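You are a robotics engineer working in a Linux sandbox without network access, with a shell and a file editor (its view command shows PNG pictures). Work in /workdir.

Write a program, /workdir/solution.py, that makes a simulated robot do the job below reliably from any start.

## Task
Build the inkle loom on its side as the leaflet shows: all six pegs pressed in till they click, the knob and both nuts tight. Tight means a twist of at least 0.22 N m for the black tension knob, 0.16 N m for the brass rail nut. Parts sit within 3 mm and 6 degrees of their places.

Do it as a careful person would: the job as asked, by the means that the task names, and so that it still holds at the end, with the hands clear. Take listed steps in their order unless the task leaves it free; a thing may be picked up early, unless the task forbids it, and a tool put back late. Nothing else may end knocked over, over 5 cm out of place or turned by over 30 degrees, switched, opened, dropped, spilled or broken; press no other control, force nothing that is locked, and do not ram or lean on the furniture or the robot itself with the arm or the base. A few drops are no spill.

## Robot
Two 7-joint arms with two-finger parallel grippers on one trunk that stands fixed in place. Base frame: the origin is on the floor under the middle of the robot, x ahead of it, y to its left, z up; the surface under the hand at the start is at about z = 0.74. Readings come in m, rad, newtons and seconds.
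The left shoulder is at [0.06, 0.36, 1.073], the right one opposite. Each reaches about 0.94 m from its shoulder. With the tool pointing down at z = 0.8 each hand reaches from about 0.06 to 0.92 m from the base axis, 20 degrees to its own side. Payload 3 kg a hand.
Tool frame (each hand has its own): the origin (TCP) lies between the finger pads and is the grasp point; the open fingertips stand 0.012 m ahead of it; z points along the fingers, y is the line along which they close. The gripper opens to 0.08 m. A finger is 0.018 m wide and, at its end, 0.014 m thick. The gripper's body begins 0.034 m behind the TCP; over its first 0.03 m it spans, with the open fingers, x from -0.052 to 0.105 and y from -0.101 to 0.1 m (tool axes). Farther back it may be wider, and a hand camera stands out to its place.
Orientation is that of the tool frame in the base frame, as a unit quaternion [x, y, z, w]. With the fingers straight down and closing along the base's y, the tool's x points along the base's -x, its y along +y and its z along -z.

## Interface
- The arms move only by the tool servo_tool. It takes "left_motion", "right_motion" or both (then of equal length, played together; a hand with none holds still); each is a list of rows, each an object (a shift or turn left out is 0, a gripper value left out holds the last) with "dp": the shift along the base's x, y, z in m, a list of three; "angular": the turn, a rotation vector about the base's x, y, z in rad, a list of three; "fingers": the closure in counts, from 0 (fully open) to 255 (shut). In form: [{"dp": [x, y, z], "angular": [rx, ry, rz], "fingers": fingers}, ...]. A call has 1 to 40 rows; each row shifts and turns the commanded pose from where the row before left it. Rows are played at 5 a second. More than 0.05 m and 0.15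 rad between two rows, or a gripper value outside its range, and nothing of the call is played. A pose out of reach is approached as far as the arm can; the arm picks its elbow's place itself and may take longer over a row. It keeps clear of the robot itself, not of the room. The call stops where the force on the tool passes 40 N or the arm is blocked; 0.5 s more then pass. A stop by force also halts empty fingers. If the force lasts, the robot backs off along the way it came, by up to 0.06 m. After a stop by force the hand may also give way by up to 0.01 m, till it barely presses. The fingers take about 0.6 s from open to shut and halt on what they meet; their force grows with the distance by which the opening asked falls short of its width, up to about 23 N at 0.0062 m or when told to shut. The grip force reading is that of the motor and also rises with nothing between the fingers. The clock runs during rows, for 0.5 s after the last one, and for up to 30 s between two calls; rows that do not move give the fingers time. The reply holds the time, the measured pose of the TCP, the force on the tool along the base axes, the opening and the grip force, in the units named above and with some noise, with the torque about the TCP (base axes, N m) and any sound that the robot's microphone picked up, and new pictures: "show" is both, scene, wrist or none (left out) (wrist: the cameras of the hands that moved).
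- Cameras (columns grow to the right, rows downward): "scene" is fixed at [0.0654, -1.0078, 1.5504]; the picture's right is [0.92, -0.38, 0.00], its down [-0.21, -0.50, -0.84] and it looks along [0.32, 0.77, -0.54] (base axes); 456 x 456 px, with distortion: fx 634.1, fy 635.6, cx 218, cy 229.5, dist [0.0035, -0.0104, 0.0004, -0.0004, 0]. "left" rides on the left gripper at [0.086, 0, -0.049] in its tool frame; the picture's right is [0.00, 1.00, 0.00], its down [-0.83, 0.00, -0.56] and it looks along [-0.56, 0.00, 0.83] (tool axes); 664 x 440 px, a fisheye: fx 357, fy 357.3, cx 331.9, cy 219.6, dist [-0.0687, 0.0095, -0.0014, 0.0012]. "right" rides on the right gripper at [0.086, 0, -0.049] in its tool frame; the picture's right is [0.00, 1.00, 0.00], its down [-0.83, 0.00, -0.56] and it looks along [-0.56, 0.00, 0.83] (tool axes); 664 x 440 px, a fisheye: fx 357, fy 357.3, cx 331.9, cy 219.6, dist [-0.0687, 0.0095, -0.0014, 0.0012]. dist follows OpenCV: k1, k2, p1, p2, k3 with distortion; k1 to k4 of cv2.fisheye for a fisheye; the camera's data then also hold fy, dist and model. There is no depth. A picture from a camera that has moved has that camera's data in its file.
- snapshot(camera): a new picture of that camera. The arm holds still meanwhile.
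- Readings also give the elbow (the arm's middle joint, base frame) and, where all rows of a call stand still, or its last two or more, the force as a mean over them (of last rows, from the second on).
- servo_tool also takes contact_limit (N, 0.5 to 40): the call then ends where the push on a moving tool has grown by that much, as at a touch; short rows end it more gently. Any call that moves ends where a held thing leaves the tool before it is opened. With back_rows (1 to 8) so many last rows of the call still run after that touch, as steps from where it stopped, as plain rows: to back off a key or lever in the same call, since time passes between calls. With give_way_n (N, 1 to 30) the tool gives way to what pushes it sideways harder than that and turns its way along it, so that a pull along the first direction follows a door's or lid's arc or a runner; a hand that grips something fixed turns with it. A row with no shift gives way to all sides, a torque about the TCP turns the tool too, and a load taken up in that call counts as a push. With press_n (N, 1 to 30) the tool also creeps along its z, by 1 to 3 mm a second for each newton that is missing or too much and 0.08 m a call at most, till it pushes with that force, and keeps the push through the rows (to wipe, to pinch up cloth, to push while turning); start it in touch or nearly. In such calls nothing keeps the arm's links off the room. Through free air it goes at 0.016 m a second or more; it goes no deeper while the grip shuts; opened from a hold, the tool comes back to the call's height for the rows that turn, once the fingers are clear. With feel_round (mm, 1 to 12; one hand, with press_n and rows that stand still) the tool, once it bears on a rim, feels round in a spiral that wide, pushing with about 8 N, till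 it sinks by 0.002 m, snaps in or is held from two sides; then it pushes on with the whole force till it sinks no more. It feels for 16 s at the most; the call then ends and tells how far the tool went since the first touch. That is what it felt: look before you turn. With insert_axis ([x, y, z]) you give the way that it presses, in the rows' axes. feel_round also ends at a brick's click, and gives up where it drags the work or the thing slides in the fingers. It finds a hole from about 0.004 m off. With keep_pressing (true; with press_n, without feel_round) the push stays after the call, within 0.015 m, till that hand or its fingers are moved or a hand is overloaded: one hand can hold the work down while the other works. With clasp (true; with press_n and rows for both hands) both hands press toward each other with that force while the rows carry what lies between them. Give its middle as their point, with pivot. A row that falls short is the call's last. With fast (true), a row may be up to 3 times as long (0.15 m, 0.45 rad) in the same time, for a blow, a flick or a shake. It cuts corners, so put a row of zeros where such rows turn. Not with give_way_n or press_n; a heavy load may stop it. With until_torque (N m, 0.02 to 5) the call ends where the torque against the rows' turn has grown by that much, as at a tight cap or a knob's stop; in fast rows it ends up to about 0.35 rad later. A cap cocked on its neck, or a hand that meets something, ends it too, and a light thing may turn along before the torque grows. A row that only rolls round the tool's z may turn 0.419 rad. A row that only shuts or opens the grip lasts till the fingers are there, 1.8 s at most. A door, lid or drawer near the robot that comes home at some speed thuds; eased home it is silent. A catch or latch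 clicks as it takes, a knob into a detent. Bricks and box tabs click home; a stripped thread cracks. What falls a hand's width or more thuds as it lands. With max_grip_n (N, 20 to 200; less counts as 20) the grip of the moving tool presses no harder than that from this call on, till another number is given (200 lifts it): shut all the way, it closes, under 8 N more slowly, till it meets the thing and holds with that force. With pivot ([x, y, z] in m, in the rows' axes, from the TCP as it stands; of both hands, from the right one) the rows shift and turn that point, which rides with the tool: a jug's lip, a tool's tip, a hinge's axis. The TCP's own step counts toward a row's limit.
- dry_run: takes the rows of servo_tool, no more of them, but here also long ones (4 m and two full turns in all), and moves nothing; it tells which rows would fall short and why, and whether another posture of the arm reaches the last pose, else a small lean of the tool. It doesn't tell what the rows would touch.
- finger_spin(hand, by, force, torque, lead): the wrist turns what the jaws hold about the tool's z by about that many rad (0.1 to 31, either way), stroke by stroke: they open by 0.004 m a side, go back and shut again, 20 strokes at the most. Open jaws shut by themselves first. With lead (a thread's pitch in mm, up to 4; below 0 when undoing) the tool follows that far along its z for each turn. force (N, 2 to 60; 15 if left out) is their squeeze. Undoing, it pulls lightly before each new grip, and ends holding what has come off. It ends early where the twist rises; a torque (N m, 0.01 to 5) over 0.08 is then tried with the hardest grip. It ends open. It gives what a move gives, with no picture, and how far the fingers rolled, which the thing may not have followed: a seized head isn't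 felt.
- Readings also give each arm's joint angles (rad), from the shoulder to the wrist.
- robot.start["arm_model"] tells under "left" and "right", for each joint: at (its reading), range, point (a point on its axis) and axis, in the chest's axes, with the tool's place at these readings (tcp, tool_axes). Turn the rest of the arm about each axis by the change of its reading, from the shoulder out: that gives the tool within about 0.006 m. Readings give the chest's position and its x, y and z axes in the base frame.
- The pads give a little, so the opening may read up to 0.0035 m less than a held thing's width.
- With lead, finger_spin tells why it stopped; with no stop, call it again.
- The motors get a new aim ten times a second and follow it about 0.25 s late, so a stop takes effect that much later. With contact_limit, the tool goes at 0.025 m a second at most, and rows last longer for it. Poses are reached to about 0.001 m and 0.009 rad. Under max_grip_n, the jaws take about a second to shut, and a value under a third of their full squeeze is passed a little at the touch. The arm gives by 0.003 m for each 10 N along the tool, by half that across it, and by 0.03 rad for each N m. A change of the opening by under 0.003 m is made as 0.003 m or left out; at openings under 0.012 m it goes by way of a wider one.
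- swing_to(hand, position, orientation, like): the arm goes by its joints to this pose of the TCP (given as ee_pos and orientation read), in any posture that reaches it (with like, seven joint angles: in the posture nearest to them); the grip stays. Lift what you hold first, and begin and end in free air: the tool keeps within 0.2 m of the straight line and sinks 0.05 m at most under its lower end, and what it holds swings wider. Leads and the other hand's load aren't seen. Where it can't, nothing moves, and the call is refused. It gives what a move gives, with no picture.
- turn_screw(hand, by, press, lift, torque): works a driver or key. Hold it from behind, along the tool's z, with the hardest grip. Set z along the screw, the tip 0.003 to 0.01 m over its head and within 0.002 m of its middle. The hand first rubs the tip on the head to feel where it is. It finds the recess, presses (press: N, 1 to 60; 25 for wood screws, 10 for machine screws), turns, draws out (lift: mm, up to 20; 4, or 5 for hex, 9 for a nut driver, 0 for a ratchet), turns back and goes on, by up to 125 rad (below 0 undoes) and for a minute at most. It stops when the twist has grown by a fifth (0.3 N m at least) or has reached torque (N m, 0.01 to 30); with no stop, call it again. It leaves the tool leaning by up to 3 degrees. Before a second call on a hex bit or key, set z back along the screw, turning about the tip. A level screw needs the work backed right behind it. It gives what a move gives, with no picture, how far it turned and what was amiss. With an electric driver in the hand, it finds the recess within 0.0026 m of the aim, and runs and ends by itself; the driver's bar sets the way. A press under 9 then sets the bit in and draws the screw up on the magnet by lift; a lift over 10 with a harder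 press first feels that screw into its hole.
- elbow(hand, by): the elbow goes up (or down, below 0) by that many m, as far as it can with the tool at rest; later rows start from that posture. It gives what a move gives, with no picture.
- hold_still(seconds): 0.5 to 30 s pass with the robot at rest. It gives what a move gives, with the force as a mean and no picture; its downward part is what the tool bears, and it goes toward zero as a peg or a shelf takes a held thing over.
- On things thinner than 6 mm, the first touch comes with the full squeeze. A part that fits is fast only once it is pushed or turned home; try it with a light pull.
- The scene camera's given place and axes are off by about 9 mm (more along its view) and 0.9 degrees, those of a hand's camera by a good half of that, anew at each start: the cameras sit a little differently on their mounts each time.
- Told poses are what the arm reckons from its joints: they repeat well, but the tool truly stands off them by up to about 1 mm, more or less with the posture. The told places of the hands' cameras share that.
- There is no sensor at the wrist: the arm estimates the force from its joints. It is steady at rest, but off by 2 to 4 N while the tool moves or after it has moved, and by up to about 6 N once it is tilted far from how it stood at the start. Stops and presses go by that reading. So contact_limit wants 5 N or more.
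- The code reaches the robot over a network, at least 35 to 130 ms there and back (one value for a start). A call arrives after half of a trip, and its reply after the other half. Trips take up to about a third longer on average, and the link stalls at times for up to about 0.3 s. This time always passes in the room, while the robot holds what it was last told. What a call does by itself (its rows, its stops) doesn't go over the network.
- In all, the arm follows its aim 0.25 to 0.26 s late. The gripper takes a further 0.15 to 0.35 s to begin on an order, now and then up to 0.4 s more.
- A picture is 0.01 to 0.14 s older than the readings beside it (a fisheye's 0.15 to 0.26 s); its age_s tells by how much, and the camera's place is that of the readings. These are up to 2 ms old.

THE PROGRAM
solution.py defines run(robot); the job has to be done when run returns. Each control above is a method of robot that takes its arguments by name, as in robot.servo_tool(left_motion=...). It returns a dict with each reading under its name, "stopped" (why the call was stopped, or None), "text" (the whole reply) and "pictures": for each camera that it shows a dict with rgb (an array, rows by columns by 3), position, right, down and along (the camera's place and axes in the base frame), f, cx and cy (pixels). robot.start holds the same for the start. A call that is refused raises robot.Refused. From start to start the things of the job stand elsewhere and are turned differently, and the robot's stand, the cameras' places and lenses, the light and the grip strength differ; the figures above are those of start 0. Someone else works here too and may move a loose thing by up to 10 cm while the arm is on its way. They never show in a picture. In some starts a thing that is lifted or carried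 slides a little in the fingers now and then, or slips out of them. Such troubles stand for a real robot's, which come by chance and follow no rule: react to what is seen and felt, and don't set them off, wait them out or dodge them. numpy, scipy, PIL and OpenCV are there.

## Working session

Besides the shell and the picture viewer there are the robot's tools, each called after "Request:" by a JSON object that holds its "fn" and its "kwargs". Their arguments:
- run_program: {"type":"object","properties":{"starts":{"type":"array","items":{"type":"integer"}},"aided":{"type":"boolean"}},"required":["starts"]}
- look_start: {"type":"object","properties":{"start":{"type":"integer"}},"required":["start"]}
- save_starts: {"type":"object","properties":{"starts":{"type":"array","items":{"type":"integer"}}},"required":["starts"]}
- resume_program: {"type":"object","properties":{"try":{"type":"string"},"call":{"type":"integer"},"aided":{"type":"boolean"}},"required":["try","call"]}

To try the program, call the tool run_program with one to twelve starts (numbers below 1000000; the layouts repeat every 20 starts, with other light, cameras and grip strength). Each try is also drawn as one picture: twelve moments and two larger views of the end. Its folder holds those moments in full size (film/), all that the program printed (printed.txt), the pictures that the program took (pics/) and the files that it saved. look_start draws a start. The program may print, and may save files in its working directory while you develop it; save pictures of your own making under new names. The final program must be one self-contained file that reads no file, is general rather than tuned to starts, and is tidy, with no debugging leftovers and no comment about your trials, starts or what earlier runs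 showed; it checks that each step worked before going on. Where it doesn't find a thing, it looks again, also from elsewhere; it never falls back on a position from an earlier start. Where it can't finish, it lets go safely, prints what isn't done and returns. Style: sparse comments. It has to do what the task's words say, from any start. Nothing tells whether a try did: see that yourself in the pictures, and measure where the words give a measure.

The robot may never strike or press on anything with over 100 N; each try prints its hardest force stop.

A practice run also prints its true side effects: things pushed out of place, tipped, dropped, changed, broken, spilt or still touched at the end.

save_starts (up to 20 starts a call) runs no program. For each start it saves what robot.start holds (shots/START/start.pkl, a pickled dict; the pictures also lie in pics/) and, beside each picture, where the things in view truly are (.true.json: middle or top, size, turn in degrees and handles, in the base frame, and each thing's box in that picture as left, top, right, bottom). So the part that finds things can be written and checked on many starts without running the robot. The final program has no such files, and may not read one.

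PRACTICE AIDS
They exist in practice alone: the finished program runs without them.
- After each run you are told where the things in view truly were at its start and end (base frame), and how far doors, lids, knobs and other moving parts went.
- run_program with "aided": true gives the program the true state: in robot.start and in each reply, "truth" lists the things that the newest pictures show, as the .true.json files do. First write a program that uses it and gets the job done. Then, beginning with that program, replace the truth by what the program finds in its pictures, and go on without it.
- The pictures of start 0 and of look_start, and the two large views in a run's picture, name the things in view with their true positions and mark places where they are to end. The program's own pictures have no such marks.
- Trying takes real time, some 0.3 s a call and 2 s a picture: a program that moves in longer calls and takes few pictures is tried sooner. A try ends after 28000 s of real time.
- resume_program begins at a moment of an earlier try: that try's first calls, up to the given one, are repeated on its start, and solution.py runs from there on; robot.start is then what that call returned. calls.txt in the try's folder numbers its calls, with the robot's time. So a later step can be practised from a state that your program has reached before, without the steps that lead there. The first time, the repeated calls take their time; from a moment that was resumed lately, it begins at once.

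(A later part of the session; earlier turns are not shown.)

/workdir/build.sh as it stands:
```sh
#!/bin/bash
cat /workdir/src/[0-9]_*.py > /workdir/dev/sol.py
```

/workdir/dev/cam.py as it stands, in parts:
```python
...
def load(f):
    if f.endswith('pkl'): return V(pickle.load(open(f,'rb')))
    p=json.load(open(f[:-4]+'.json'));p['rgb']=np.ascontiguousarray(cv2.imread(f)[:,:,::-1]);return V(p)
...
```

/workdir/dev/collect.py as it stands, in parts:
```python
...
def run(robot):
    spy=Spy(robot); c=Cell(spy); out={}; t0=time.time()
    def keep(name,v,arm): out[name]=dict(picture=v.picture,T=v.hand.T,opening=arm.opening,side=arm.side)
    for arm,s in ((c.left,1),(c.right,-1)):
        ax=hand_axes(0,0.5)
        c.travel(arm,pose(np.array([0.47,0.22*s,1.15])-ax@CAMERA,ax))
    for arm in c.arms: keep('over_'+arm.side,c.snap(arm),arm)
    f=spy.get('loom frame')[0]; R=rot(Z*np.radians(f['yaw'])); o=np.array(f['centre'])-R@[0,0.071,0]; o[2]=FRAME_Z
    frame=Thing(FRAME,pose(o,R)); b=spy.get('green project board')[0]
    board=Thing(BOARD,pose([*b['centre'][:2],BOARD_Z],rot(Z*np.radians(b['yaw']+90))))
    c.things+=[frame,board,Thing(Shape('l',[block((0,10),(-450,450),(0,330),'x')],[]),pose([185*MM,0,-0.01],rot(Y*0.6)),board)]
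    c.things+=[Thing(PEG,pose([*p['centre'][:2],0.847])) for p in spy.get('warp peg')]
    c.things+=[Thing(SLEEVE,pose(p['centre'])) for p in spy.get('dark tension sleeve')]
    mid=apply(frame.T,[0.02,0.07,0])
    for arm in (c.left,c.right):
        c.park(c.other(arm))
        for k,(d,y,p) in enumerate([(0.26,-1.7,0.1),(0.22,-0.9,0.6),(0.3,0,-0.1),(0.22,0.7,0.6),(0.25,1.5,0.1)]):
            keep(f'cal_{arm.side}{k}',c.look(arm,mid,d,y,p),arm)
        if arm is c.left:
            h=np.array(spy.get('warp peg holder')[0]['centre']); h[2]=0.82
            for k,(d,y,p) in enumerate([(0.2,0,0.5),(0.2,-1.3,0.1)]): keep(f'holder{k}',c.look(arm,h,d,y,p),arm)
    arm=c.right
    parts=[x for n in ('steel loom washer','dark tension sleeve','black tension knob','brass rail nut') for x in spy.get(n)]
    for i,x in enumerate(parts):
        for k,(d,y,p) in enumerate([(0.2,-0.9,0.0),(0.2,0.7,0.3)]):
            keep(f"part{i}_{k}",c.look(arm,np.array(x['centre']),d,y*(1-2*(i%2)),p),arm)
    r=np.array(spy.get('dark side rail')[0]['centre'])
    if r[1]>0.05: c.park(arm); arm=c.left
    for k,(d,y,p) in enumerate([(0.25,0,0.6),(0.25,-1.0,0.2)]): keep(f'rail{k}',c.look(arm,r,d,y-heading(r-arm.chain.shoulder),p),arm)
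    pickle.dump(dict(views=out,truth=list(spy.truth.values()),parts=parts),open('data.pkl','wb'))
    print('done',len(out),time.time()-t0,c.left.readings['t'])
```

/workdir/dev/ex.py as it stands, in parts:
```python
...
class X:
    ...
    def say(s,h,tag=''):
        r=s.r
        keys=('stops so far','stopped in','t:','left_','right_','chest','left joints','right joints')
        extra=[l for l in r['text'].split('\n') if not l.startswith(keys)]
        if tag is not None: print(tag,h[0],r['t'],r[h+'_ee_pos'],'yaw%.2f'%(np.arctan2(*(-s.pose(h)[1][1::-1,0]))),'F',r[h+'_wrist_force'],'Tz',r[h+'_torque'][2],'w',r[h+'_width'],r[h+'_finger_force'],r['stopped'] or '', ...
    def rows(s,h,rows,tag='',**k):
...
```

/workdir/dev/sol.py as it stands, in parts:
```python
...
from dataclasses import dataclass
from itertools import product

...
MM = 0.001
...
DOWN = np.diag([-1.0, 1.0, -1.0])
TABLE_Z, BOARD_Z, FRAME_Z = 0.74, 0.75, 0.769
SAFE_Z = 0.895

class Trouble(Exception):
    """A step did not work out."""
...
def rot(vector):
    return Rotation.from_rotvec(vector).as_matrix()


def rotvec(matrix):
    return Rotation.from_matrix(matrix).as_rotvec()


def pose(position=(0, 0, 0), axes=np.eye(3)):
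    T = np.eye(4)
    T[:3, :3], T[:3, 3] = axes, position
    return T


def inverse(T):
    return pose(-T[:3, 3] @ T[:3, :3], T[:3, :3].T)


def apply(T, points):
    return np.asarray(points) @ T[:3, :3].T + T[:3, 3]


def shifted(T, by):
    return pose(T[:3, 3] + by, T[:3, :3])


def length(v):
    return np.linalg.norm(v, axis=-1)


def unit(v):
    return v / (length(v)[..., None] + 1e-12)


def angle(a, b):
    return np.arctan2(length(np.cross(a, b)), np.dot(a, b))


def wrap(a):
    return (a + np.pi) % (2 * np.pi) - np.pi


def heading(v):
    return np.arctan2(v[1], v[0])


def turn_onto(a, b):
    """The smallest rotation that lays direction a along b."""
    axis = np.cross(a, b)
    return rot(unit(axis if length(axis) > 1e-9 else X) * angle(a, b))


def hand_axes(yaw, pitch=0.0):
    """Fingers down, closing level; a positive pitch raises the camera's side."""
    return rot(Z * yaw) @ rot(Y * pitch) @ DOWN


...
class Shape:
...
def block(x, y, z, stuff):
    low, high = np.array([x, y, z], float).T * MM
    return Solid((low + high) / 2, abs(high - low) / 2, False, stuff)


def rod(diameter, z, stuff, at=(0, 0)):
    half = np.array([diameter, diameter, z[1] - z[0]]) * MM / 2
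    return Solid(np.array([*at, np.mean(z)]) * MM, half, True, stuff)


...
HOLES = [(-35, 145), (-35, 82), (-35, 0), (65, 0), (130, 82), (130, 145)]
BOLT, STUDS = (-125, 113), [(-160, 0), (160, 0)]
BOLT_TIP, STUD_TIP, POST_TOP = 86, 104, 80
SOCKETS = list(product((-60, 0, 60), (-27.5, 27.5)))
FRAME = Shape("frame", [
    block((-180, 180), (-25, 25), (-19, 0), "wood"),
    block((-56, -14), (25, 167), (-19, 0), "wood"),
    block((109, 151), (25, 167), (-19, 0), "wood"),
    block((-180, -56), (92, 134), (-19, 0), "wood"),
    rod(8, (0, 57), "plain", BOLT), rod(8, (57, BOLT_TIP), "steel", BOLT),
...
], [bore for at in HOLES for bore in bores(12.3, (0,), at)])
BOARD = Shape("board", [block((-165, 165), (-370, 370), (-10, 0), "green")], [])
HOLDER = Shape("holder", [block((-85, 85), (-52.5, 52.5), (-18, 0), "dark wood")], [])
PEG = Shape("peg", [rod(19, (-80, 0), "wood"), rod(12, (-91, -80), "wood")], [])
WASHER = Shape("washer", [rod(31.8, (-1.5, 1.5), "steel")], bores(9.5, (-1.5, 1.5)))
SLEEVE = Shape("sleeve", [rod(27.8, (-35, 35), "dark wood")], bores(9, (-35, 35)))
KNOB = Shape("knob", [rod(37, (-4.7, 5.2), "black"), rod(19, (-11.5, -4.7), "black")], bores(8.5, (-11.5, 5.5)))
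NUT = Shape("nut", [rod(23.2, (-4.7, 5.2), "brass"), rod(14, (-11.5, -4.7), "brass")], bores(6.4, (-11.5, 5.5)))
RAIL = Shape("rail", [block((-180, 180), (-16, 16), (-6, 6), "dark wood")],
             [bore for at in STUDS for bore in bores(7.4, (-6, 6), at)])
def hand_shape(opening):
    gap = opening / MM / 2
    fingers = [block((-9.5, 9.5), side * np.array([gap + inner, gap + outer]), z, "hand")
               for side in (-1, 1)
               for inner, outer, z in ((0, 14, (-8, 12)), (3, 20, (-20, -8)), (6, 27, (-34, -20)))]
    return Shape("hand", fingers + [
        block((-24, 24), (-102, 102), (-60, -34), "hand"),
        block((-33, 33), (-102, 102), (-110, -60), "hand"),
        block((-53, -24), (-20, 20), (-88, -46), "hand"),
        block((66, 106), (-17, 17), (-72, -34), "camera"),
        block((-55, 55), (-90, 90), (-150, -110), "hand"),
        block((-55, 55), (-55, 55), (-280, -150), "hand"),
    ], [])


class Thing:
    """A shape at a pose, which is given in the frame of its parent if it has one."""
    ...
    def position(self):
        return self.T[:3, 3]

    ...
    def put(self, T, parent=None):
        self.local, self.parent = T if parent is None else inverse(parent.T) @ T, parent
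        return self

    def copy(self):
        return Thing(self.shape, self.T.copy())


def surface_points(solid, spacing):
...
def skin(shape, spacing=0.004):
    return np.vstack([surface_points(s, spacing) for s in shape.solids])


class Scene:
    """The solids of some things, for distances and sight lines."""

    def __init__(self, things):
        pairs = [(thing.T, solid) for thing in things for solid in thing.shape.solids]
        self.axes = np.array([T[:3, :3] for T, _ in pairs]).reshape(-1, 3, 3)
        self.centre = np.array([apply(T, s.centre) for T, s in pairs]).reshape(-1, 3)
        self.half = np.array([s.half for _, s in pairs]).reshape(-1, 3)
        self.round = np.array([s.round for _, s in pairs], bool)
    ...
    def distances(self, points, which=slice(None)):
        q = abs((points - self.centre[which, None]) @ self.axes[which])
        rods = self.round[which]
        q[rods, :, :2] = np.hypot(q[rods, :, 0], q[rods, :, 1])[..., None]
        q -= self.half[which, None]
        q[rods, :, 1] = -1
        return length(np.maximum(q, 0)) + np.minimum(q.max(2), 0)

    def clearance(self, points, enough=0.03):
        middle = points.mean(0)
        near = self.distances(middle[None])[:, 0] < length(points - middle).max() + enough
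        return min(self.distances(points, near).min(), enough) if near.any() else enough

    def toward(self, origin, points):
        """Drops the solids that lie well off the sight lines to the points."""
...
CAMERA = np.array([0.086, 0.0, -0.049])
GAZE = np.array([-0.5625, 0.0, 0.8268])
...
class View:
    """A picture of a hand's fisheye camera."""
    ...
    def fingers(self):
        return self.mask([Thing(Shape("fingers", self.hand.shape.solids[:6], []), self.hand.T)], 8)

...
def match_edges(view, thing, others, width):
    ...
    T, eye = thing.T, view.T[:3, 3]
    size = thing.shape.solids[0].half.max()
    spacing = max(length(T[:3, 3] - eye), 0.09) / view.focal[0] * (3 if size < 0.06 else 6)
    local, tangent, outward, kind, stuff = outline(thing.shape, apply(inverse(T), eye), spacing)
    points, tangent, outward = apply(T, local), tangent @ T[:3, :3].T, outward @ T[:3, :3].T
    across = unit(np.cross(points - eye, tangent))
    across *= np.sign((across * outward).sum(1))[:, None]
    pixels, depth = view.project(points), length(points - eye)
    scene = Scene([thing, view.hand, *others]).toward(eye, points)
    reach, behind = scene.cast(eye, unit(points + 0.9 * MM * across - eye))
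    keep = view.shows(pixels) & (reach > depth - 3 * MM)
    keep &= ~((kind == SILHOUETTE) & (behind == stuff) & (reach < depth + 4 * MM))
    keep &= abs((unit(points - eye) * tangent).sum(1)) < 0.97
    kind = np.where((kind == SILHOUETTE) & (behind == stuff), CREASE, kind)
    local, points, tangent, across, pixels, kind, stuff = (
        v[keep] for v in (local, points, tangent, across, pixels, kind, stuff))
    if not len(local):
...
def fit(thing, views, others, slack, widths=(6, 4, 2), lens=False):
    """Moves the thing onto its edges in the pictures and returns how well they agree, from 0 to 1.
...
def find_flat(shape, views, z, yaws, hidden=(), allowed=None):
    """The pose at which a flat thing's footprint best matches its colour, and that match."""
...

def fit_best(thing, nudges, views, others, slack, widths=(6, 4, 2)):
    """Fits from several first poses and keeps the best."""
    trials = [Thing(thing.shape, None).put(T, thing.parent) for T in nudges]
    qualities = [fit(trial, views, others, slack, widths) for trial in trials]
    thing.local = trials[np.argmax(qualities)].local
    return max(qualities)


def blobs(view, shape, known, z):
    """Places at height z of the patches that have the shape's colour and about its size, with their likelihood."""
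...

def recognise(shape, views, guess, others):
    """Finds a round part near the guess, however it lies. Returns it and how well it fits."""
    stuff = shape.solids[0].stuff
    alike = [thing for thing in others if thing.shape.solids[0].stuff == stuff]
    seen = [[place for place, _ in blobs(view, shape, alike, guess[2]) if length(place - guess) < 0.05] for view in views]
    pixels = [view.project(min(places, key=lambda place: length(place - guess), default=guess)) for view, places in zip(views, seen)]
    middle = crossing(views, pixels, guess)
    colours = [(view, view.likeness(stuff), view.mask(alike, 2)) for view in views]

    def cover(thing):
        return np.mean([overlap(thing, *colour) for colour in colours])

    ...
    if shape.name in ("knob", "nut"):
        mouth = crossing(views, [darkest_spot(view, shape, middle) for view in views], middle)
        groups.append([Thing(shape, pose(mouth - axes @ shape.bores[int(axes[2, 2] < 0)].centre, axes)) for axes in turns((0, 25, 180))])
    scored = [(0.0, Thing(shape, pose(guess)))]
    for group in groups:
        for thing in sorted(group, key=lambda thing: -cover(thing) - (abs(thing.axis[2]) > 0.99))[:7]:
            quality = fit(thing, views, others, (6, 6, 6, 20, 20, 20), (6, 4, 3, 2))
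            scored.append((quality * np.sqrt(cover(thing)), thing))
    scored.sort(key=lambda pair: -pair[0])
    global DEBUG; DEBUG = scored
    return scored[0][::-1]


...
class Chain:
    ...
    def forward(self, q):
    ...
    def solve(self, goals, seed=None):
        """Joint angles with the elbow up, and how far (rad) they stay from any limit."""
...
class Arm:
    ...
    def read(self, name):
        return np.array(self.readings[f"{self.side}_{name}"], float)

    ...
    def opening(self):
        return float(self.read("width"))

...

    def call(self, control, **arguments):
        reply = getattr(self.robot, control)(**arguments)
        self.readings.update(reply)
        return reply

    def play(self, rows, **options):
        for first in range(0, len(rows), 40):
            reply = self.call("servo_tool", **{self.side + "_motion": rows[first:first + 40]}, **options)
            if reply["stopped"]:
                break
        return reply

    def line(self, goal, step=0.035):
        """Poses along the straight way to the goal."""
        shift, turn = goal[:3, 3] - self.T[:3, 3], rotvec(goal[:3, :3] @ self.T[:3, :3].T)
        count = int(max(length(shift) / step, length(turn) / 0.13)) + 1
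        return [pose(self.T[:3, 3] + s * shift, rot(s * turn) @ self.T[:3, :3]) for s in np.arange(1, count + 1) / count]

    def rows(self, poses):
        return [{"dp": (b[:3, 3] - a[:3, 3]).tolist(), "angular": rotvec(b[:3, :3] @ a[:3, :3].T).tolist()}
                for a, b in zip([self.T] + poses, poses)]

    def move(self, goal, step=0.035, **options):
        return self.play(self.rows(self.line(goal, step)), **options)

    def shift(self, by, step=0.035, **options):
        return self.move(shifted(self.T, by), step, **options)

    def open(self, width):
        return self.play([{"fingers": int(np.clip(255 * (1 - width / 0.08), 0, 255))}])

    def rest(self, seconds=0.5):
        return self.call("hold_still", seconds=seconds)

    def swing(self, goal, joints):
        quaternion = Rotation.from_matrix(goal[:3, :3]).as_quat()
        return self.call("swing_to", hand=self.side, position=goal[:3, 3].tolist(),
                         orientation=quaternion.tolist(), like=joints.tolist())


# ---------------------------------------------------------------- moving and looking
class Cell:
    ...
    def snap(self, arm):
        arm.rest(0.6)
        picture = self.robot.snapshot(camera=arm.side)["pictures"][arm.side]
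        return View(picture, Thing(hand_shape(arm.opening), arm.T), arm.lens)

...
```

```bash
cd /workdir; python - <<'E'
import re
p='src/1_base.py'; s=open(p).read()
s=s.replace("from itertools import product","from functools import lru_cache\nfrom itertools import product")
s=s.replace("SAFE_Z = 0.895","LOW_Z, SAFE_Z = 0.855, 0.895")
open(p,'w').write(s)

p='src/2_shapes.py'; s=open(p).read()
s=s.replace('''BOARD = Shape("board", [block((-165, 165), (-370, 370), (-10, 0), "green")], [])''',
'''BOARD = Shape("board", [block((-161.6, 161.6), (-366.6, 366.6), (-0.5, 0), "green")])
FLOOR = Shape("floor", [
    block((-166, 166), (-371, 371), (-10, 0), "plain"),
    block((-220, 900), (-1500, 1500), (-60, -10), "plain"),
    *[block((-155, -100), (y - 6, y + 6), (0, 7), "wood") for y in (-100, 100)],
    block((-85, -33), (-258, -243), (0, 7), "wood"),
])
LEAFLET = Shape("leaflet", [block((0, 10), (-450, 450), (0, 330), "plain")])''')
s=s.replace('''PEG = Shape("peg", [rod(19, (-80, 0), "wood"), rod(12, (-91, -80), "wood")], [])''','''PEG = Shape("peg", [rod(19, (-80, -1.7), "wood"), rod(12, (-91, -80), "wood")])''')
s=s.replace('''(-18, 0), "dark wood")], [])''','''(-18, 0), "dark wood")])''')
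s=s.replace('''        block((66, 106), (-17, 17), (-72, -34), "camera"),
''','''        block((66, 90), (-17, 17), (-60, -45), "camera"),
        block((66, 106), (-17, 17), (-90, -53), "camera"),
''')
s=s.replace('''(-280, -150), "hand"),
    ], [])''','''(-280, -150), "hand"),
    ])''')
s=s.replace('''class Scene:''','''@lru_cache
def hand_skin(millimetres):
    """Points on the fingers and on the rest of the hand, at this opening."""
    solids = hand_shape(millimetres * MM).solids
    return (np.vstack([surface_points(s, 0.004) for s in solids[:6]]),
            np.vstack([surface_points(s, 0.007 if s.centre[2] > -0.08 else 0.018) for s in solids[6:]]))


class Scene:''')
open(p,'w').write(s)

p='src/3_vision.py'; s=open(p).read()
s=s.replace('''    global DEBUG; DEBUG = scored
''','')
s=s.replace('''solids[:6], []), self''','''solids[:6]), self''')
s=s.replace('''    scored.sort(key=lambda pair: -pair[0])
    return scored[0][::-1]
''','''    quality, thing = max(scored, key=lambda pair: pair[0])
    tilt = angle(thing.axis, Z)
    error = tilt - np.round(tilt / (np.pi / 2)) * np.pi / 2
    level = Thing(shape, pose(thing.position, rot(unit(np.cross(thing.axis, Z)) * error) @ thing.T[:3, :3]))
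    if abs(error) < 0.3:
        level_quality = fit(level, views, others, (4, 4, 4, 0, 0, 10), (4, 3, 2)) * np.sqrt(cover(level))
        if level_quality > 0.9 * quality or abs(error) < 0.04:
            return level, level_quality
    return thing, quality
''')
# an arm's camera never hides what it looks at
s=s.replace("scene = Scene([thing, view.hand, *others]).toward(eye, points)","scene = Scene([thing, view.hand, *others]).toward(eye, points)")
open(p,'w').write(s)

p='src/4_arm.py'; s=open(p).read()
i=s.index("    def call(self, control")
s=s[:i]+'''    def call(self, control, **arguments):
        reply = getattr(self.robot, control)(**arguments)
        self.readings.update(reply)
        if self.load and (self.opening < 0.008 or "left the tool" in (reply["stopped"] or "")):
            part, self.load = self.load, None
            part.put(pose([*part.position[:2], BOARD_Z]))
            raise Trouble(f"the {part.shape.name} slipped out of the fingers")
        return reply

    def play(self, rows, may_stop=False, **options):
        for first in range(0, len(rows), 40):
            reply = self.call("servo_tool", **{self.side + "_motion": rows[first:first + 40]}, **options)
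            if reply["stopped"] and not may_stop:
                raise Trouble(f"the {self.side} hand was stopped on its way")
            if reply["stopped"]:
                break
        return reply

    def line(self, goal, step=0.035):
        """Poses along the straight way to the goal."""
        shift, turn = goal[:3, 3] - self.T[:3, 3], rotvec(goal[:3, :3] @ self.T[:3, :3].T)
        count = int(max(length(shift) / step, length(turn) / 0.13)) + 1
        return [pose(self.T[:3, 3] + s * shift, rot(s * turn) @ self.T[:3, :3]) for s in np.arange(1, count + 1) / count]

    def rows(self, poses):
        return [{"dp": (b[:3, 3] - a[:3, 3]).tolist(), "angular": rotvec(b[:3, :3] @ a[:3, :3].T).tolist()}
                for a, b in zip([self.T] + poses, poses)]

    def move(self, goal, step=0.035, **options):
        return self.play(self.rows(self.line(goal, step)), **options)

    def shift(self, by, step=0.035, **options):
        return self.move(shifted(self.T, by), step, **options)

    def creep(self, goal):
        """Moves slowly, and gives up at a touch."""
        self.move(goal, 0.005, contact_limit=10)

    def settle(self, goal, tip=np.zeros(3)):
        """Trims the pose until this point of the tool is where the goal has it."""
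        for _ in range(6):
            miss = apply(goal, tip) - apply(self.T, tip)
            if length(rotvec(goal[:3, :3] @ self.T[:3, :3].T)) > 0.012:
                self.move(goal)
            elif length(miss[:2]) > 0.3 * MM or abs(miss[2]) > 0.8 * MM:
                self.shift(0.8 * miss)
            else:
                return

    def lower(self, distance, step=0.002):
        """Goes down until it has gone that far or bears on something; tells whether it does."""
        goal = self.T[2, 3] - distance
        while True:
            before = self.T[2, 3]
            if not self.shift(Z * (goal - before), step, may_stop=True, contact_limit=5)["stopped"]:
                return self.T[2, 3] > goal + 2 * MM
            if before - self.T[2, 3] < MM:
                return True

    def press(self, force):
        """Pushes down step by step until something clicks or the push has grown to the force."""
        idle, clicked = self.push, False
        for _ in range(int(force / 2) + 6):
            clicked = "snap" in self.shift(-1.5 * MM * Z)["text"]
            if clicked or self.push - idle > force:
                break
        self.shift(Z * max(0, self.push - idle) / 2000)
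        return clicked

    def open(self, width):
        return self.play([{"fingers": int(np.clip(255 * (1 - width / 0.08), 0, 255))}])

    def rest(self, seconds=0.5):
        return self.call("hold_still", seconds=seconds)

    def swing(self, goal, joints):
        quaternion = Rotation.from_matrix(goal[:3, :3]).as_quat()
        return self.call("swing_to", hand=self.side, position=goal[:3, 3].tolist(),
                         orientation=quaternion.tolist(), like=joints.tolist())

    def points(self):
        """Points on the hand and its load, in the tool's frame."""
        points = hand_skin(round(self.opening / MM))
        return np.vstack([*points, apply(self.load.local, skin(self.load.shape))] if self.load else points)


'''
open(p,'w').write(s)
E
cat > src/5_cell.py <<'E'
# ---------------------------------------------------------------- moving and looking

class Cell:
    """The two arms and what is known of the things before them."""

    def __init__(self, robot):
        self.robot = robot
        readings = dict(robot.start)
        self.arms = self.left, self.right = Arm(robot, "left", readings), Arm(robot, "right", readings)
        self.board = Thing(BOARD, pose([0.5, 0, BOARD_Z]))
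        self.floor = Thing(FLOOR, pose(), self.board)
        self.things = [self.floor, Thing(LEAFLET, pose([0.185, 0, -0.01], rot(Y * 0.6)), self.board)]

    def nearest(self, point):
        return self.left if point[1] > 0.02 else self.right

    def others(self, *without):
        return [thing for thing in self.things if thing not in without]

    def obstacles(self, *without):
        return Scene(self.others(self.left.load, self.right.load, *without))

    def rate(self, arm, poses, opening, *without):
        """How much room the joints and the hand have at each pose; negative where it can't be used."""
        raised = [shifted(T, Z * max(0, 0.98 - T[2, 3])) for T in poses]
        room = np.minimum(arm.chain.solve(poses)[1], arm.chain.solve(raised)[1])
        floor, scene = Scene([self.floor]), self.obstacles(self.floor, *without)
        merit = np.full(len(poses), -1.0)
        for k in np.flatnonzero(room > 0.18):
            fingers, body = (apply(poses[k], points) for points in hand_skin(round(opening / MM)))
            if floor.clearance(fingers) > 0.4 * MM and floor.clearance(body) > 3 * MM:
                gap = min(scene.clearance(fingers) - 2 * MM, scene.clearance(body) - 5 * MM, 15 * MM)
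                merit[k] = min(room[k], 0.7) + 40 * gap if gap > 0 else -1
        return merit

    def park(self, arm):
        side = np.sign(arm.chain.shoulder[1])
        if abs(arm.T[1, 3]) < 0.6 or arm.T[2, 3] < 1:
            self.cross(arm, pose([0.36, 0.64 * side, 1.03], hand_axes(0.7 * side)))

    def travel(self, arm, goal):
        self.park(self.right if arm is self.left else self.left)
        self.cross(arm, goal)

    def cross(self, arm, goal):
        """Goes up, across above everything, and down."""
        points, scene = arm.points(), self.obstacles()
        joints, room = arm.chain.solve([goal])
        if room[0] < 0:
            raise Trouble("a place is out of reach")

        def turning(count):
            share = np.arange(count + 1)[:, None] / count
            return arm.chain.forward(arm.read("joint angles") * (1 - share) + joints * share)[0][:, :3, :3]

        turns = turning(40)
        level = SAFE_Z - (points @ turns[:, 2].T).min()
        speed = length(rotvec(turns[1:] @ turns[:-1].transpose(0, 2, 1))).max() * 40
        count = int(max(length(goal[:3, 3] - arm.T[:3, 3]) / 0.04, speed / 0.13)) + 1
        for level in level + np.arange(0, 0.13, 0.03):
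            start, end = (shifted(T, Z * max(0, level - T[2, 3])) for T in (arm.T, goal))
            way = [pose(*pair) for pair in zip(np.linspace(start[:3, 3], end[:3, 3], count + 1), turning(count))][1:]
            if all(scene.clearance(apply(T, points)) > 0.015 for T in way):
                break
        if start[2, 3] > arm.T[2, 3] + 2 * MM:
            arm.move(start, 0.025)
        sparse = arm.rows(way[::-1][::len(way) // 40 + 1][::-1])
        if "fall short" in self.robot.dry_run(**{arm.side + "_motion": sparse})["text"]:
            arm.shift(Z * max(0, level + 0.05 - arm.T[2, 3]))
            arm.swing(shifted(goal, Z * max(0, level + 0.05 - goal[2, 3])), joints[0])
        else:
            arm.play(arm.rows(way))
        slow = max(0, LOW_Z - apply(goal, points)[:, 2].min())
        arm.move(shifted(goal, Z * slow), 0.025)
        if slow:
            arm.creep(goal)

    def snap(self, arm):
        arm.rest(0.5)
        picture = self.robot.snapshot(camera=arm.side)["pictures"][arm.side]
        return View(picture, Thing(hand_shape(arm.opening), arm.T), arm.lens)

    def look(self, arm, target, distance, yaw=0.0, pitch=0.3):
        """A picture of the target from about the given direction; yaw counts from the arm's own heading."""
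        yaw += heading(target - arm.chain.shoulder)
        choices = sorted(product(np.arange(-6, 7) * 0.3, (0, -0.2, 0.2, -0.5), (0, 0.02, 0.05, 0.09, 0.14)),
                         key=lambda c: abs(c[0]) + 2 * abs(c[1]) + 10 * c[2])
        goals = []
        for turn, tip, back in choices:
            axes = hand_axes(yaw + turn, max(pitch + tip, -0.3))
            goals.append(pose(target - axes @ (GAZE * (distance + back) + CAMERA), axes))
        points, scene = arm.points(), self.obstacles()
        for goal, room in zip(goals, arm.chain.solve(goals)[1]):
            hand = apply(goal, points)
            if room > 0.2 and hand[:, 2].min() > LOW_Z and scene.clearance(hand) > 0.02:
                self.travel(arm, goal)
                return self.snap(arm)
        raise Trouble("there is no place to look from")


E
cat > src/6_bench.py <<'E'
# ---------------------------------------------------------------- keeping track of the kit

SEEN = 0.3
PLATES = {BOARD: (BOARD_Z, range(-12, 13, 2), 0.3), FRAME: (FRAME_Z, range(0, 360, 4), 0.42),
          HOLDER: (0.768, range(0, 180, 3), 0.42), RAIL: (0.764, range(0, 180, 3), 0.55)}


class Bench(Cell):
    """Finds the parts and follows where they are."""

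    def __init__(self, robot):
        super().__init__(robot)
        self.frame, self.holder, self.rail = (Thing(shape, pose()) for shape in (FRAME, HOLDER, RAIL))
        self.small = self.washer, self.sleeve, self.knob, *self.nuts = [
            Thing(shape, pose()) for shape in (WASHER, SLEEVE, KNOB, NUT, NUT)]
        self.pegs = [Thing(PEG, pose(np.array([*at, 79]) * MM), self.holder) for at in SOCKETS]
        self.things += [self.frame, self.holder, self.rail, *self.small, *self.pegs]

    def within(self, points):
        """Whether the points lie where this kit is laid out."""
        x, y = np.moveaxis(apply(inverse(self.board.T), points)[..., :2], -1, 0)
        return (-0.22 < x) & (x < 0.215) & (-0.6 < y) & (y < 0.53)

    def overview(self, arm, spot):
        return self.look(arm, spot, 0.4, -heading(spot - arm.chain.shoulder), 0.5)

    def scans(self, near):
        """Pictures from above, from one place after another, beginning near the given point."""
        spots = [apply(self.board.T, [x, y, 0]) for y in (0, -0.33, 0.33) for x in (0.03, -0.08)]
        for spot in sorted(spots, key=lambda spot: length(spot - near)):
            yield self.overview(self.nearest(spot), spot)

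    def survey(self):
        views = []
        for view in self.scans(self.board.position):
            views.append(view)
            if self.match(self.board, views) and self.match(self.frame, views):
                break
        else:
            raise Trouble("the frame on its board is not in sight")
        for arm, y in ((self.right, -0.33), (self.left, 0.33)):
            views.append(self.overview(arm, apply(self.board.T, [0.03, y, 0])))
            self.calibrate(arm)
        for plate in (self.board, self.holder, self.rail):
            self.match(plate, views)
        for part in self.small:
            places = [pair for view in views for pair in self.candidates(part, view)]
            if places:
                part.put(pose(max(places, key=lambda pair: pair[1])[0]))

    def calibrate(self, arm):
        """Learns how the hand's camera is mounted, from views of the frame."""
        for _ in range(3):
            middle = apply(self.frame.T, [0.02, 0.07, 0])
            views = [self.look(arm, middle, *way) for way in
                     ((0.26, -1.7, 0.1), (0.22, -0.9, 0.6), (0.3, 0, -0.1), (0.22, 0.7, 0.6), (0.25, 1.5, 0.1))]
            arm.lens.error = np.zeros(6)
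            fit(self.frame, views, [], (20, 20, 0.3, 0, 0, 6), (20, 12, 8, 5, 3, 2), lens=True)
            if min(fit(self.frame.copy(), [view], [], [0] * 6, (2,)) for view in views) > 0.45:
                return
            arm.lens.error = np.zeros(6)
            self.find_plate(self.frame)
        raise Trouble("the camera could not be checked on the frame")

    def match(self, plate, views):
        """Finds a flat thing in the pictures; tells whether it is there."""
        z, yaws, least = PLATES[plate.shape]
        hidden = [self.holder] if plate is self.rail else []
        T, score = find_flat(plate.shape, views, z, np.radians(yaws), hidden, None if plate is self.board else self.within)
        if score > least:
            fit(plate.put(T), views, self.others(plate), (15, 15, 0.3, 0, 0, 4), (12, 8, 5, 3, 2))
        return score > least

    def find_plate(self, plate):
        if not any(self.match(plate, [view]) for view in self.scans(plate.position)):
            raise Trouble(f"the {plate.shape.name} is not in sight")

    def candidates(self, part, view):
        """Where the picture has something that may be this part."""
        stuff = part.shape.solids[0].stuff
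        known = [thing for thing in self.others(part, self.floor)
                 if any(solid.stuff == stuff for solid in thing.shape.solids) or thing in (self.frame, self.holder)]
        z = 0.78 if part is self.sleeve else 0.76
        return [pair for pair in blobs(view, part.shape, known, z) if self.within(pair[0])]

    def examine(self, part):
        """Looks at a loose round part from two sides, and at its neighbours; tells whether it is there."""
        target, arm = part.position, self.nearest(part.position)
        views = [self.look(arm, target, 0.2, yaw, -0.2) for yaw in (-0.9, 0.9)]
        fit(self.board, views, self.others(self.floor), (2, 2, 0, 0, 0, 0.3))
        found = []
        for thing in [part] + [thing for thing in self.small if thing.parent is None and thing is not part]:
            places = [place for view in views for place, _ in self.candidates(thing, view)]
            guess = min(places, key=lambda place: length(place - thing.position), default=thing.position)
            if length(guess - thing.position) < 0.13 and length(guess - target) < 0.13:
                seen, quality = recognise(thing.shape, views, guess, self.others(thing))
                if quality > SEEN:
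                    found.append(thing.put(seen.T))
        return part in found

    def find(self, part):
        """Brings the pose of a loose round part up to date, searching for it if need be."""
        before = part.position
        if self.within(before) and self.examine(part):
            if length(part.position - before) < 0.04 or self.examine(part):
                return
        for view in self.scans(before):
            places = sorted(self.candidates(part, view), key=lambda pair: length(pair[0] - before) - 0.3 * pair[1])
            if any(self.examine(part.put(pose(place))) for place, _ in places[:2]):
                return
        part.put(pose())
        raise Trouble(f"the {part.shape.name} is not in sight")

    def sight_frame(self, view):
        """Follows the frame in a close picture."""
        frame = self.frame.copy()
        if fit(frame, [view], self.others(self.frame), (4, 4, 0.5, 0, 0, 2), (12, 7, 4, 2)) < 0.4:
            raise Trouble("the frame is not where it was")
        self.frame.put(frame.T)


E
cat > src/7_job.py <<'E'
# ---------------------------------------------------------------- handling parts

YAWS = np.radians(np.arange(0, 360, 15))
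PITCHES = (0, -0.2, 0.25, -0.4, 0.5, -0.55, 0.7, 0.9)
# Heights in mm of a part's origin over the frame: where it meets its seat, and where it ends.
Seat = namedtuple("Seat", "at entry home")
# lean is the hand's pitch at which the part, held like this, stands upright.
Grasp = namedtuple("Grasp", "arm hand local lean merit")


def girth(part):
    return 2 * part.shape.solids[0].half[1]


def gape(part):
    return girth(part) + 0.013


def upright(local, axes, point):
    """The hand's pose, turned as little as may be from the axes, that holds a part upright at the point."""
    axes = turn_onto(axes @ local[:3, 2], Z) @ axes
    return pose(point - axes @ local[:3, 3], axes)


class Handler(Bench):
    """Picks parts up and sets them down."""

    def spot(self, seat, height):
        return apply(self.frame.T, np.array([*seat.at, height]) * MM)

    def height(self, part):
        return (part.position[2] - self.frame.position[2]) / MM

    def seat_pose(self, arm, part, local, seat):
        """The best pose for putting the part on its seat, and its merit."""
        point = self.spot(seat, max(seat.home, seat.entry - 25))
        poses = [upright(local, hand_axes(yaw), point) for yaw in YAWS]
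        merit = self.rate(arm, poses, gape(part), part)
        return poses[merit.argmax()], merit.max()

    def grasps(self, part):
        """Lists of each arm's best grasp on a round part, one list for each lean, the least lean first."""
        ways = []
        for T in [part.T, part.T @ pose(axes=DOWN)] if part.shape in (WASHER, SLEEVE) else [part.T]:
            axis = T[:3, 2]
            if axis[2] < -0.1 and part.shape in (WASHER, SLEEVE):
                continue
            grip = {PEG: (-10, -14), SLEEVE: (25, 15)}.get(part.shape, (0, 0))[int(axis[2] < 0.7)]
            for yaws in [YAWS] if length(axis[:2]) < 0.01 else [[heading(axis)], [heading(-axis)]]:
                tilt = np.arctan2(axis @ rot(Z * yaws[0])[:, 0], axis[2])
                for pitch in {*PITCHES, np.clip(tilt, min(PITCHES), max(PITCHES)).round(3)}:
                    ways.append((wrap(pitch - tilt), pitch, yaws, T, apply(T, Z * grip * MM)))
        for lean, pitch, yaws, T, point in sorted(ways, key=lambda way: abs(way[0])):
            found = []
            for arm in self.arms:
                for lift in np.array([4, 5.5, 7, 8.5, 10, 11.2]) * MM:
                    if lift * abs(np.sin(pitch)) > 6.5 * MM:
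                        break
                    poses = [pose(point + Z * lift, hand_axes(yaw, pitch)) for yaw in yaws]
                    merit = self.rate(arm, poses, gape(part), part)
                    if merit.max() > 0:
                        hand = poses[merit.argmax()]
                        found.append(Grasp(arm, hand, inverse(hand) @ T, lean, merit.max() - 30 * lift + 0.4))
                        break
            yield found

    def fetch(self, part, seat):
        """Takes the part in a grasp from which it can go on its seat, setting it down between if need be."""
        for _ in range(5):
            if part.parent is None:
                self.find(part)
            standing = part.axis[2] > 0.9999
            options = []
            for grasps in self.grasps(part):
                options += grasps
                direct = [(min(grasp.merit, self.seat_pose(grasp.arm, part, grasp.local, seat)[1]), k)
                          for k, grasp in enumerate(grasps)
                          if part.shape in (PEG, SLEEVE) or (standing and abs(grasp.lean) < 0.01)]
                if direct and max(direct)[0] > 0:
                    return self.pick(part, grasps[max(direct)[1]])
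            if not options:
                raise Trouble(f"the fingers can't get at the {part.shape.name}")
            grasp = min(options, key=lambda g: abs(wrap(g.lean - np.clip(g.lean, -0.55, 0.9))) + 0.2 * abs(g.lean) - 0.1 * g.merit)
            self.lay(self.pick(part, grasp), seat)
        raise Trouble(f"the {part.shape.name} won't stand upright")

    def pick(self, part, grasp):
        arm, hand = grasp.arm, grasp.hand
        part.put(hand @ grasp.local, part.parent)
        arm.open(gape(part))
        facing = wrap(heading(np.cross(hand[:3, 1], Z)) - heading(part.position - arm.chain.shoulder))
        side = self.look(arm, part.position, 0.16, facing - np.copysign(np.pi / 2, facing), -0.1)
        self.travel(arm, shifted(hand, Z * 0.055))
        views, seen = [side, self.snap(arm)], part.copy()
        tilt = 0 if abs(part.axis[2]) > 0.9999 else 2
        fit(seen, views, self.others(part), (3, 3, 3, tilt, tilt, tilt), (10, 6, 4, 2))
        if min(fit(seen.copy(), [view], self.others(part), [0] * 6, (2,)) for view in views) < 0.22:
            raise Trouble(f"the {part.shape.name} is not where it was")
        hand = shifted(hand, (seen.position - part.position) * [1, 1, 0])
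        part.put(seen.T, part.parent)
        arm.creep(shifted(hand, Z * 0.012))
        arm.settle(shifted(hand, Z * 0.012))
        arm.lower(0.012, 0.003)
        arm.settle(shifted(hand, Z * max(0, arm.T[2, 3] - hand[2, 3] - MM)))
        local = inverse(arm.T) @ part.T
        arm.open(0)
        if not -4 * MM < arm.opening - girth(part) < 3 * MM:
            arm.open(gape(part))
            raise Trouble(f"the fingers missed the {part.shape.name}")
        local[1, 3] = 0
        self.taken_from = Thing(part.shape, part.local, part.parent)
        arm.load = part.put(arm.T @ local, arm)
        arm.shift(Z * 0.025, 0.006)
        return arm

    def release(self, arm, parent=None):
        part, arm.load = arm.load, None
        part.put(part.T, parent)
        arm.open(gape(part))

    def set_down(self, arm, goal, parent=None):
        self.travel(arm, shifted(goal, Z * 0.015))
        arm.settle(shifted(goal, Z * 0.015))
        arm.lower(0.018, 0.003)
        self.release(arm, parent)
        arm.shift(Z * 0.04, 0.01)

    def lay(self, arm, seat):
        """Sets the load down on a free spot of the board, upright if the hand can, else on its side."""
        part = arm.load
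        lean = np.arctan2(part.local[0, 2], -part.local[2, 2])
        limit = {PEG: -1, SLEEVE: 0.2}.get(part.shape, 0.45)
        tilts = [(wrap(pitch - lean), pitch) for pitch in {*PITCHES, np.clip(lean, -0.55, 0.9)}]
        tilts.sort(key=lambda pair: abs(pair[0]) if abs(pair[0]) < limit else 1 + abs(abs(pair[0]) - np.pi / 2))
        held = inverse(upright(pose(), DOWN, np.zeros(3))) @ pose(-4 * MM * Z)
        users = [user for user in self.arms if self.seat_pose(user, part, held, seat)[1] > 0] or self.arms
        scene = self.obstacles(self.floor)
        spots = apply(self.board.T, [(x, y, 0) for x in np.arange(-0.06, 0.13, 0.02) for y in np.arange(-0.33, 0.34, 0.02)])
        free = np.minimum(scene.distances(spots + 0.01 * Z).min(0), length(spots - apply(self.board.T, [-0.06, -0.25, 0])) - 0.02)
        far = np.max([np.min([length((spots - user.chain.shoulder)[:, :2]) for user in group], 0) for group in (users, [arm])], 0)
        order = np.argsort(-np.minimum(free, 0.075) + 0.5 * np.maximum(far - 0.68, 0) + 0.01 * length(spots - part.position))
        for tilt, pitch in tilts[:4]:
            for spot in spots[order[:40:4]]:
                poses = []
                for yaw in YAWS:
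                    axes = hand_axes(yaw, pitch)
                    points = apply(part.local, skin(part.shape)) @ axes.T
                    poses.append(pose(spot - [*points.mean(0)[:2], points[:, 2].min() - 1.5 * MM], axes))
                merit = self.rate(arm, poses, gape(part))
                if abs(tilt) > limit:
                    ends = np.array([(T @ part.local)[:3, 2] for T in poses])
                    merit = np.where(merit > 0, merit + 0.5 + 0.5 * ends @ unit(arm.chain.shoulder - spot), -1)
                if merit.max() > 0:
                    return self.set_down(arm, poses[merit.argmax()])
        raise Trouble(f"there is no room to set the {part.shape.name} down")


# ---------------------------------------------------------------- the job

# Where to try next, in mm along the hand's x and y, when a part has missed its seat.
SEARCH = [(0, 0), (0, 0), (1.3, 0), (-1.3, 0), (0, 1.3), (0, -1.3), (2.6, 0), (-2.6, 0),
          (1.5, 1.5), (-1.5, -1.5), (1.5, -1.5), (-1.5, 1.5)]
THREADS = {KNOB: (1.25, 0.28), NUT: (1.0, 0.2)}


class Job(Handler):
    def sight_load(self, arm, view, slack):
        """Follows the held part, which may have slid in the fingers."""
        part = arm.load
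        seen = part.copy()
        starts = [shifted(part.T, -Z * drop * MM) for drop in (0, 3, 6)] if slack[2] > 2 else [part.T]
        if fit_best(seen, starts, [view], self.others(part), slack, (10, 6, 4, 2)) > 0.2:
            part.put(seen.T, arm)

    def engage(self, arm, seat):
        """Brings the load over its seat and lowers it until it has entered."""
        part = arm.load
        hand = self.seat_pose(arm, part, part.local, seat)[0]
        self.travel(arm, upright(part.local, hand[:3, :3], self.spot(seat, seat.entry + 22)))
        across = unit(arm.T[:3, 1] * [1, 1, 0])
        for k, (x, y) in enumerate(SEARCH):
            if k < 2:
                view = self.snap(arm)
                self.sight_load(arm, view, (0.4, 0.4, 3, 1.5, 1.5, 0) if k == 0 else (0.7, 0.7, 1, 1.5, 1.5, 0))
                self.sight_frame(view)
            point = self.spot(seat, seat.entry + 4) + (x * np.cross(across, Z) + y * across) * MM
            goal = upright(part.local, arm.T[:3, :3], point)
            arm.creep(goal)
            arm.settle(goal, apply(part.local, Z * skin(part.shape)[:, 2].min()))
            arm.lower(0.011)
            if self.height(part) < seat.entry - 3:
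                return
            if k == 0:
                part.put(shifted(part.T, Z * MM * (seat.entry - self.height(part))), arm)
            arm.shift(Z * 0.005)
        raise Trouble(f"the {part.shape.name} does not find its seat")

    def gauge(self, part, seat, view):
        """How many mm above its home the part stands on its seat, or None if it is not seen there."""
        self.sight_frame(view)
        seen = part.copy()
        starts = [pose(self.spot(seat, height)) for height in np.arange(seat.home, min(seat.entry, seat.home + 13), 3)]
        if fit_best(seen, starts, [view], self.others(part), (0.4, 0.4, 3, 1, 1, 0), (6, 4, 2)) > 0.25:
            part.put(seen.T, self.frame)
            return self.height(part) - seat.home

    def inspect(self, arm, part, seat):
        arm.shift(Z * 0.05, 0.015)
        gap = self.gauge(part, seat, self.snap(arm))
        for yaw in (-0.9, 0.9):
            if gap is None:
                gap = self.gauge(part, seat, self.look(arm, self.spot(seat, seat.home), 0.18, yaw, 0.1))
        if gap is None:
            part.put(pose([*part.position[:2], BOARD_Z]))
            raise Trouble(f"the {part.shape.name} is not on its seat")
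        return gap

    def straddle(self, part, seat, opening, above):
        """Puts a hand over a part that is on its seat, the TCP so many mm above the part's origin."""
        choices = []
        for arm, pitch in product(self.arms, (0, -0.3, 0.3) if part.shape is PEG else (0,)):
            poses = [pose(part.position + Z * (above + 8 * abs(pitch)) * MM, hand_axes(yaw, pitch)) for yaw in YAWS]
            merit = self.rate(arm, poses, opening, part)
            if merit.max() > 0:
                choices.append((merit.max() - 3 * abs(pitch), arm, poses[merit.argmax()]))
        if not choices:
            raise Trouble(f"no hand gets at the {part.shape.name}")
        _, arm, goal = max(choices, key=lambda choice: choice[0])
        arm.open(opening)
        self.travel(arm, shifted(goal, Z * 0.04))
        before = part.position
        self.gauge(part, seat, self.snap(arm))
        goal = shifted(goal, part.position - before)
        arm.creep(goal)
        arm.settle(goal)
        return arm

    def press_in(self, peg, seat):
        clicked = False
        if peg.parent is not self.frame:
            arm = self.fetch(peg, seat)
            self.engage(arm, seat)
            clicked = arm.press(16)
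            self.release(arm, self.frame)
        if not clicked:
            arm.shift(Z * 0.03)
            arm = self.straddle(peg, seat, 0, 18)
            arm.lower(0.015)
            arm.press(32)
        if self.inspect(arm, peg, seat) > 1.5:
            raise Trouble("the peg is not home")

    def slip_on(self, part, seat):
        arm = self.fetch(part, seat)
        self.engage(arm, seat)
        drops = np.arange(0, self.height(part) - seat.home + 3, 2) * MM
        free = self.rate(arm, [shifted(arm.T, -Z * drop) for drop in drops], gape(part), part) > 0
        arm.lower(drops[np.cumprod(free).sum() - 1] * free[0], 0.003)
        if self.height(part) > seat.entry - 15:
            raise Trouble(f"the {part.shape.name} sticks on the bolt")
        self.release(arm, self.frame)
        if self.inspect(arm, part, seat) > 2:
            raise Trouble(f"the {part.shape.name} is not home")

    def screw_on(self, part, seat):
        lead, torque = THREADS[part.shape]
        if part.parent is self.frame:
            arm = self.straddle(part, seat, gape(part), 4)
        else:
            arm = self.fetch(part, seat)
            self.engage(arm, seat)
            arm.lower(0.006)
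            arm.load = None
            part.put(part.T, self.frame)
        for _ in range(8):
            reply = arm.call("finger_spin", hand=arm.side, by=4 * np.pi, lead=lead, torque=torque)
            gap = self.gauge(part, seat, self.snap(arm))
            if gap is None or reply["stopped"]:
                break
            goal = pose(self.spot(seat, seat.home + gap + 4), turn_onto(arm.T[:3, 2], -Z) @ arm.T[:3, :3])
            arm.settle(goal)
        if self.inspect(arm, part, seat) > 2 or "twist" not in (reply["stopped"] or ""):
            raise Trouble(f"the {part.shape.name} is not tight")

    def steps(self):
        holes = sorted(HOLES, key=lambda at: -length(self.spot(Seat(at, 0, 0), 0) - self.left.chain.shoulder))
        pegs = sorted(self.pegs, key=lambda peg: length(peg.position - self.right.chain.shoulder))
        return [*[(self.press_in, peg, Seat(at, 91, 80)) for peg, at in zip(pegs, holes)],
                (self.slip_on, self.washer, Seat(BOLT, BOLT_TIP + 1.5, 1.5)),
                (self.slip_on, self.sleeve, Seat(BOLT, BOLT_TIP + 35, 38)),
                (self.screw_on, self.knob, Seat(BOLT, BOLT_TIP + 11.5, 84.5))]

    def recover(self):
        for arm in self.arms:
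            if arm.load:
                self.set_down(arm, self.taken_from.T @ inverse(arm.load.local), self.taken_from.parent)
        self.find_plate(self.frame)

    def attempt(self, step, *arguments):
        for count in range(4):
            try:
                if count:
                    self.recover()
                return step(*arguments)
            except (Trouble, self.robot.Refused) as trouble:
                print(f"Trying again: {trouble}")
        raise Trouble("too many tries")

    def build(self):
        self.survey()
        for step in self.steps():
            self.attempt(*step)
        for arm in self.arms:
            self.park(arm)


def run(robot):
    Job(robot).build()
E
./build.sh; cd dev; python -c "import sol"
cat > drive.py <<'E'
import sys,os,pickle,time,traceback,json; sys.path.insert(0,'/workdir/dev')
import numpy as np, sol
from sol import *
np.set_printoptions(precision=1,suppress=True,linewidth=200)
LOG=open('log.txt','w',buffering=1)
def log(*a): print(*a,file=LOG)
S={'depth':0,'n':0,'pic':0,'truth':[],'job':None}
NAMES={'peg':'warp peg','washer':'steel loom washer','sleeve':'dark tension sleeve','knob':'black tension knob','nut':'brass rail nut','rail':'dark side rail','frame':'loom frame','holder':'warp peg holder'}
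MID={'peg':(0,0,-45.5),'knob':(0,0,-3),'nut':(0,0,-3),'frame':(0,71,42.5),'holder':(0,0,-9)}
def err(t):
    c=apply(t.T,np.array(MID.get(t.shape.name,(0,0,0)))*MM)
    L=[x for x in S['truth'] if x['name']==NAMES.get(t.shape.name)]
    if not L: return ''
    x=min(L,key=lambda x:length(c-x['centre']))
    return 'err%s tilt %.1f/%s'%((c-x['centre'])*1000,np.degrees(angle(t.axis,Z)),x['tilt'])
class Spy:
    def __init__(s,robot): s.r=robot; s.start=robot.start; s.Refused=robot.Refused
    def __getattr__(s,n):
        def f(**k):
            r=getattr(s.r,n)(**k); S['n']+=1
            if n=='snapshot': S['truth']=r.get('truth') or []; S['pic']+=1
            ind=' '*S['depth']
            if n=='dry_run':
                if 'fall short' in r['text']: log(ind,'DRY',r['text'][:200])
                return r
            h=k.get('hand') or ('left' if 'left_motion' in k else 'right')
            extra=[l for l in r['text'].split('\n') if l.startswith(('heard','fingers rolled','strokes'))]
            if n!='snapshot' and (r.get('stopped') or extra or S.get('loud')):
                log(ind,'#%d'%S['n'],n,h,np.array(r[h+'_ee_pos'])*1000,'F',r[h+'_wrist_force'],'Tz',r[h+'_torque'][2],'w',r[h+'_width'],(r['stopped'] or '').replace('the force on the tool changed by as much as was asked','touch')[:70].split(';')[0],*extra)
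            return r
        return f
def short(a):
    if isinstance(a,Thing): return a.shape.name
    if isinstance(a,Arm): return a.side
    if isinstance(a,Grasp): return '%s yaw%.2f pitch%.2f lean%.2f local%s m%.2f'%(a.arm.side,heading(np.cross(a.hand[:3,1],Z)),np.arcsin(a.hand[2,0]),a.lean,a.local[:3,3]*1000,a.merit)
    if isinstance(a,Seat): return str(a.at)
    if isinstance(a,(float,np.floating)): return '%.3f'%a
    if isinstance(a,(bool,np.bool_,int)): return str(a)
    return ''
def spy_on(cls,name,loud=False):
    if not hasattr(cls,name): return
    orig=getattr(cls,name)
    def f(self,*a,**k):
        log(' '*S['depth']+name,*[x for x in map(short,a) if x],'[#%d p%d t%d]'%(S['n'],S['pic'],S['job'].left.readings['t'])); S['depth']+=1; was=S.get('loud'); S['loud']=loud or was
        try:
            r=orig(self,*a,**k)
            if r is not None and short(r) and not isinstance(r,Arm): log(' '*S['depth']+'->',short(r))
            return r
        except Trouble as e:
            if not getattr(e,'told',0): log(' '*S['depth']+'TROUBLE',e,'[#%d p%d]'%(S['n'],S['pic'])); e.told=1
            raise
        finally: S['depth']-=1; S['loud']=was
    setattr(cls,name,f)
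def spy_fit(name):
    orig=getattr(sol,name)
    def f(thing,*a,**k):
        if S.get('infit'): return orig(thing,*a,**k)
        S['infit']=1; before=None if name=='recognise' else thing.T.copy()
        try: r=orig(thing,*a,**k)
        finally: S['infit']=0
        if name=='recognise': log(' '*S['depth']+'recognise',thing.name,'q%.2f'%r[1],r[0].position*1000,err(r[0]))
        elif length(thing.position-before[:3,3])<1e-6: log(' '*S['depth']+'q',thing.shape.name,'%.2f'%r)
        else: log(' '*S['depth']+name,thing.shape.name,'q%.2f'%r,'moved',(thing.position-before[:3,3])*1000,'turn',np.degrees(rotvec(thing.T[:3,:3]@before[:3,:3].T)) if name=='fit' else np.degrees(thing.axis[:2]),err(thing),'p%d'%S['pic'])
        return r
    setattr(sol,name,f)
for n in ('fit','fit_best','recognise'): spy_fit(n)
for n in 'survey calibrate match find_plate examine find fetch pick lay set_down engage gauge straddle press_in slip_on screw_on recover fetch_rail mount_rail find_rail hang_rail tighten check'.split(): spy_on(Job,n)
spy_on(Arm,'press',True); spy_on(Arm,'swing')
VIEWS=[]
snap0=Cell.snap
def snap(self,arm):
    v=snap0(self,arm)
    VIEWS.append(dict(n=S['pic'],picture=v.picture,T=v.hand.T,opening=arm.opening,side=arm.side,truth=S['truth'],things=[(t.shape.name,t.T.copy(),t is arm.load) for t in self.things]))
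    return v
Cell.snap=snap
def drive(robot,only=None,body=None):
    t0=time.time(); job=S['job']=Job(Spy(robot))
    if only:
        steps0=job.steps; job.steps=lambda:[s for k,s in enumerate(steps0()) if k in only]
    try: (body or Job.build)(job)
    except Exception: log(traceback.format_exc()); print(traceback.format_exc()[-300:])
    pickle.dump(dict(views=VIEWS,lens={a.side:(a.lens.error,a.lens.grey) for a in job.arms}),open('views.pkl','wb'))
    log('END real %d s cpu %d s calls %d pics %d'%(time.time()-t0,time.process_time(),S['n'],S['pic']))
E
cd ..; cat > solution.py <<'E'
import sys; sys.path.insert(0,'/workdir/dev')
from drive import drive
def run(robot): drive(robot)
E
```

```text
(no output)
```

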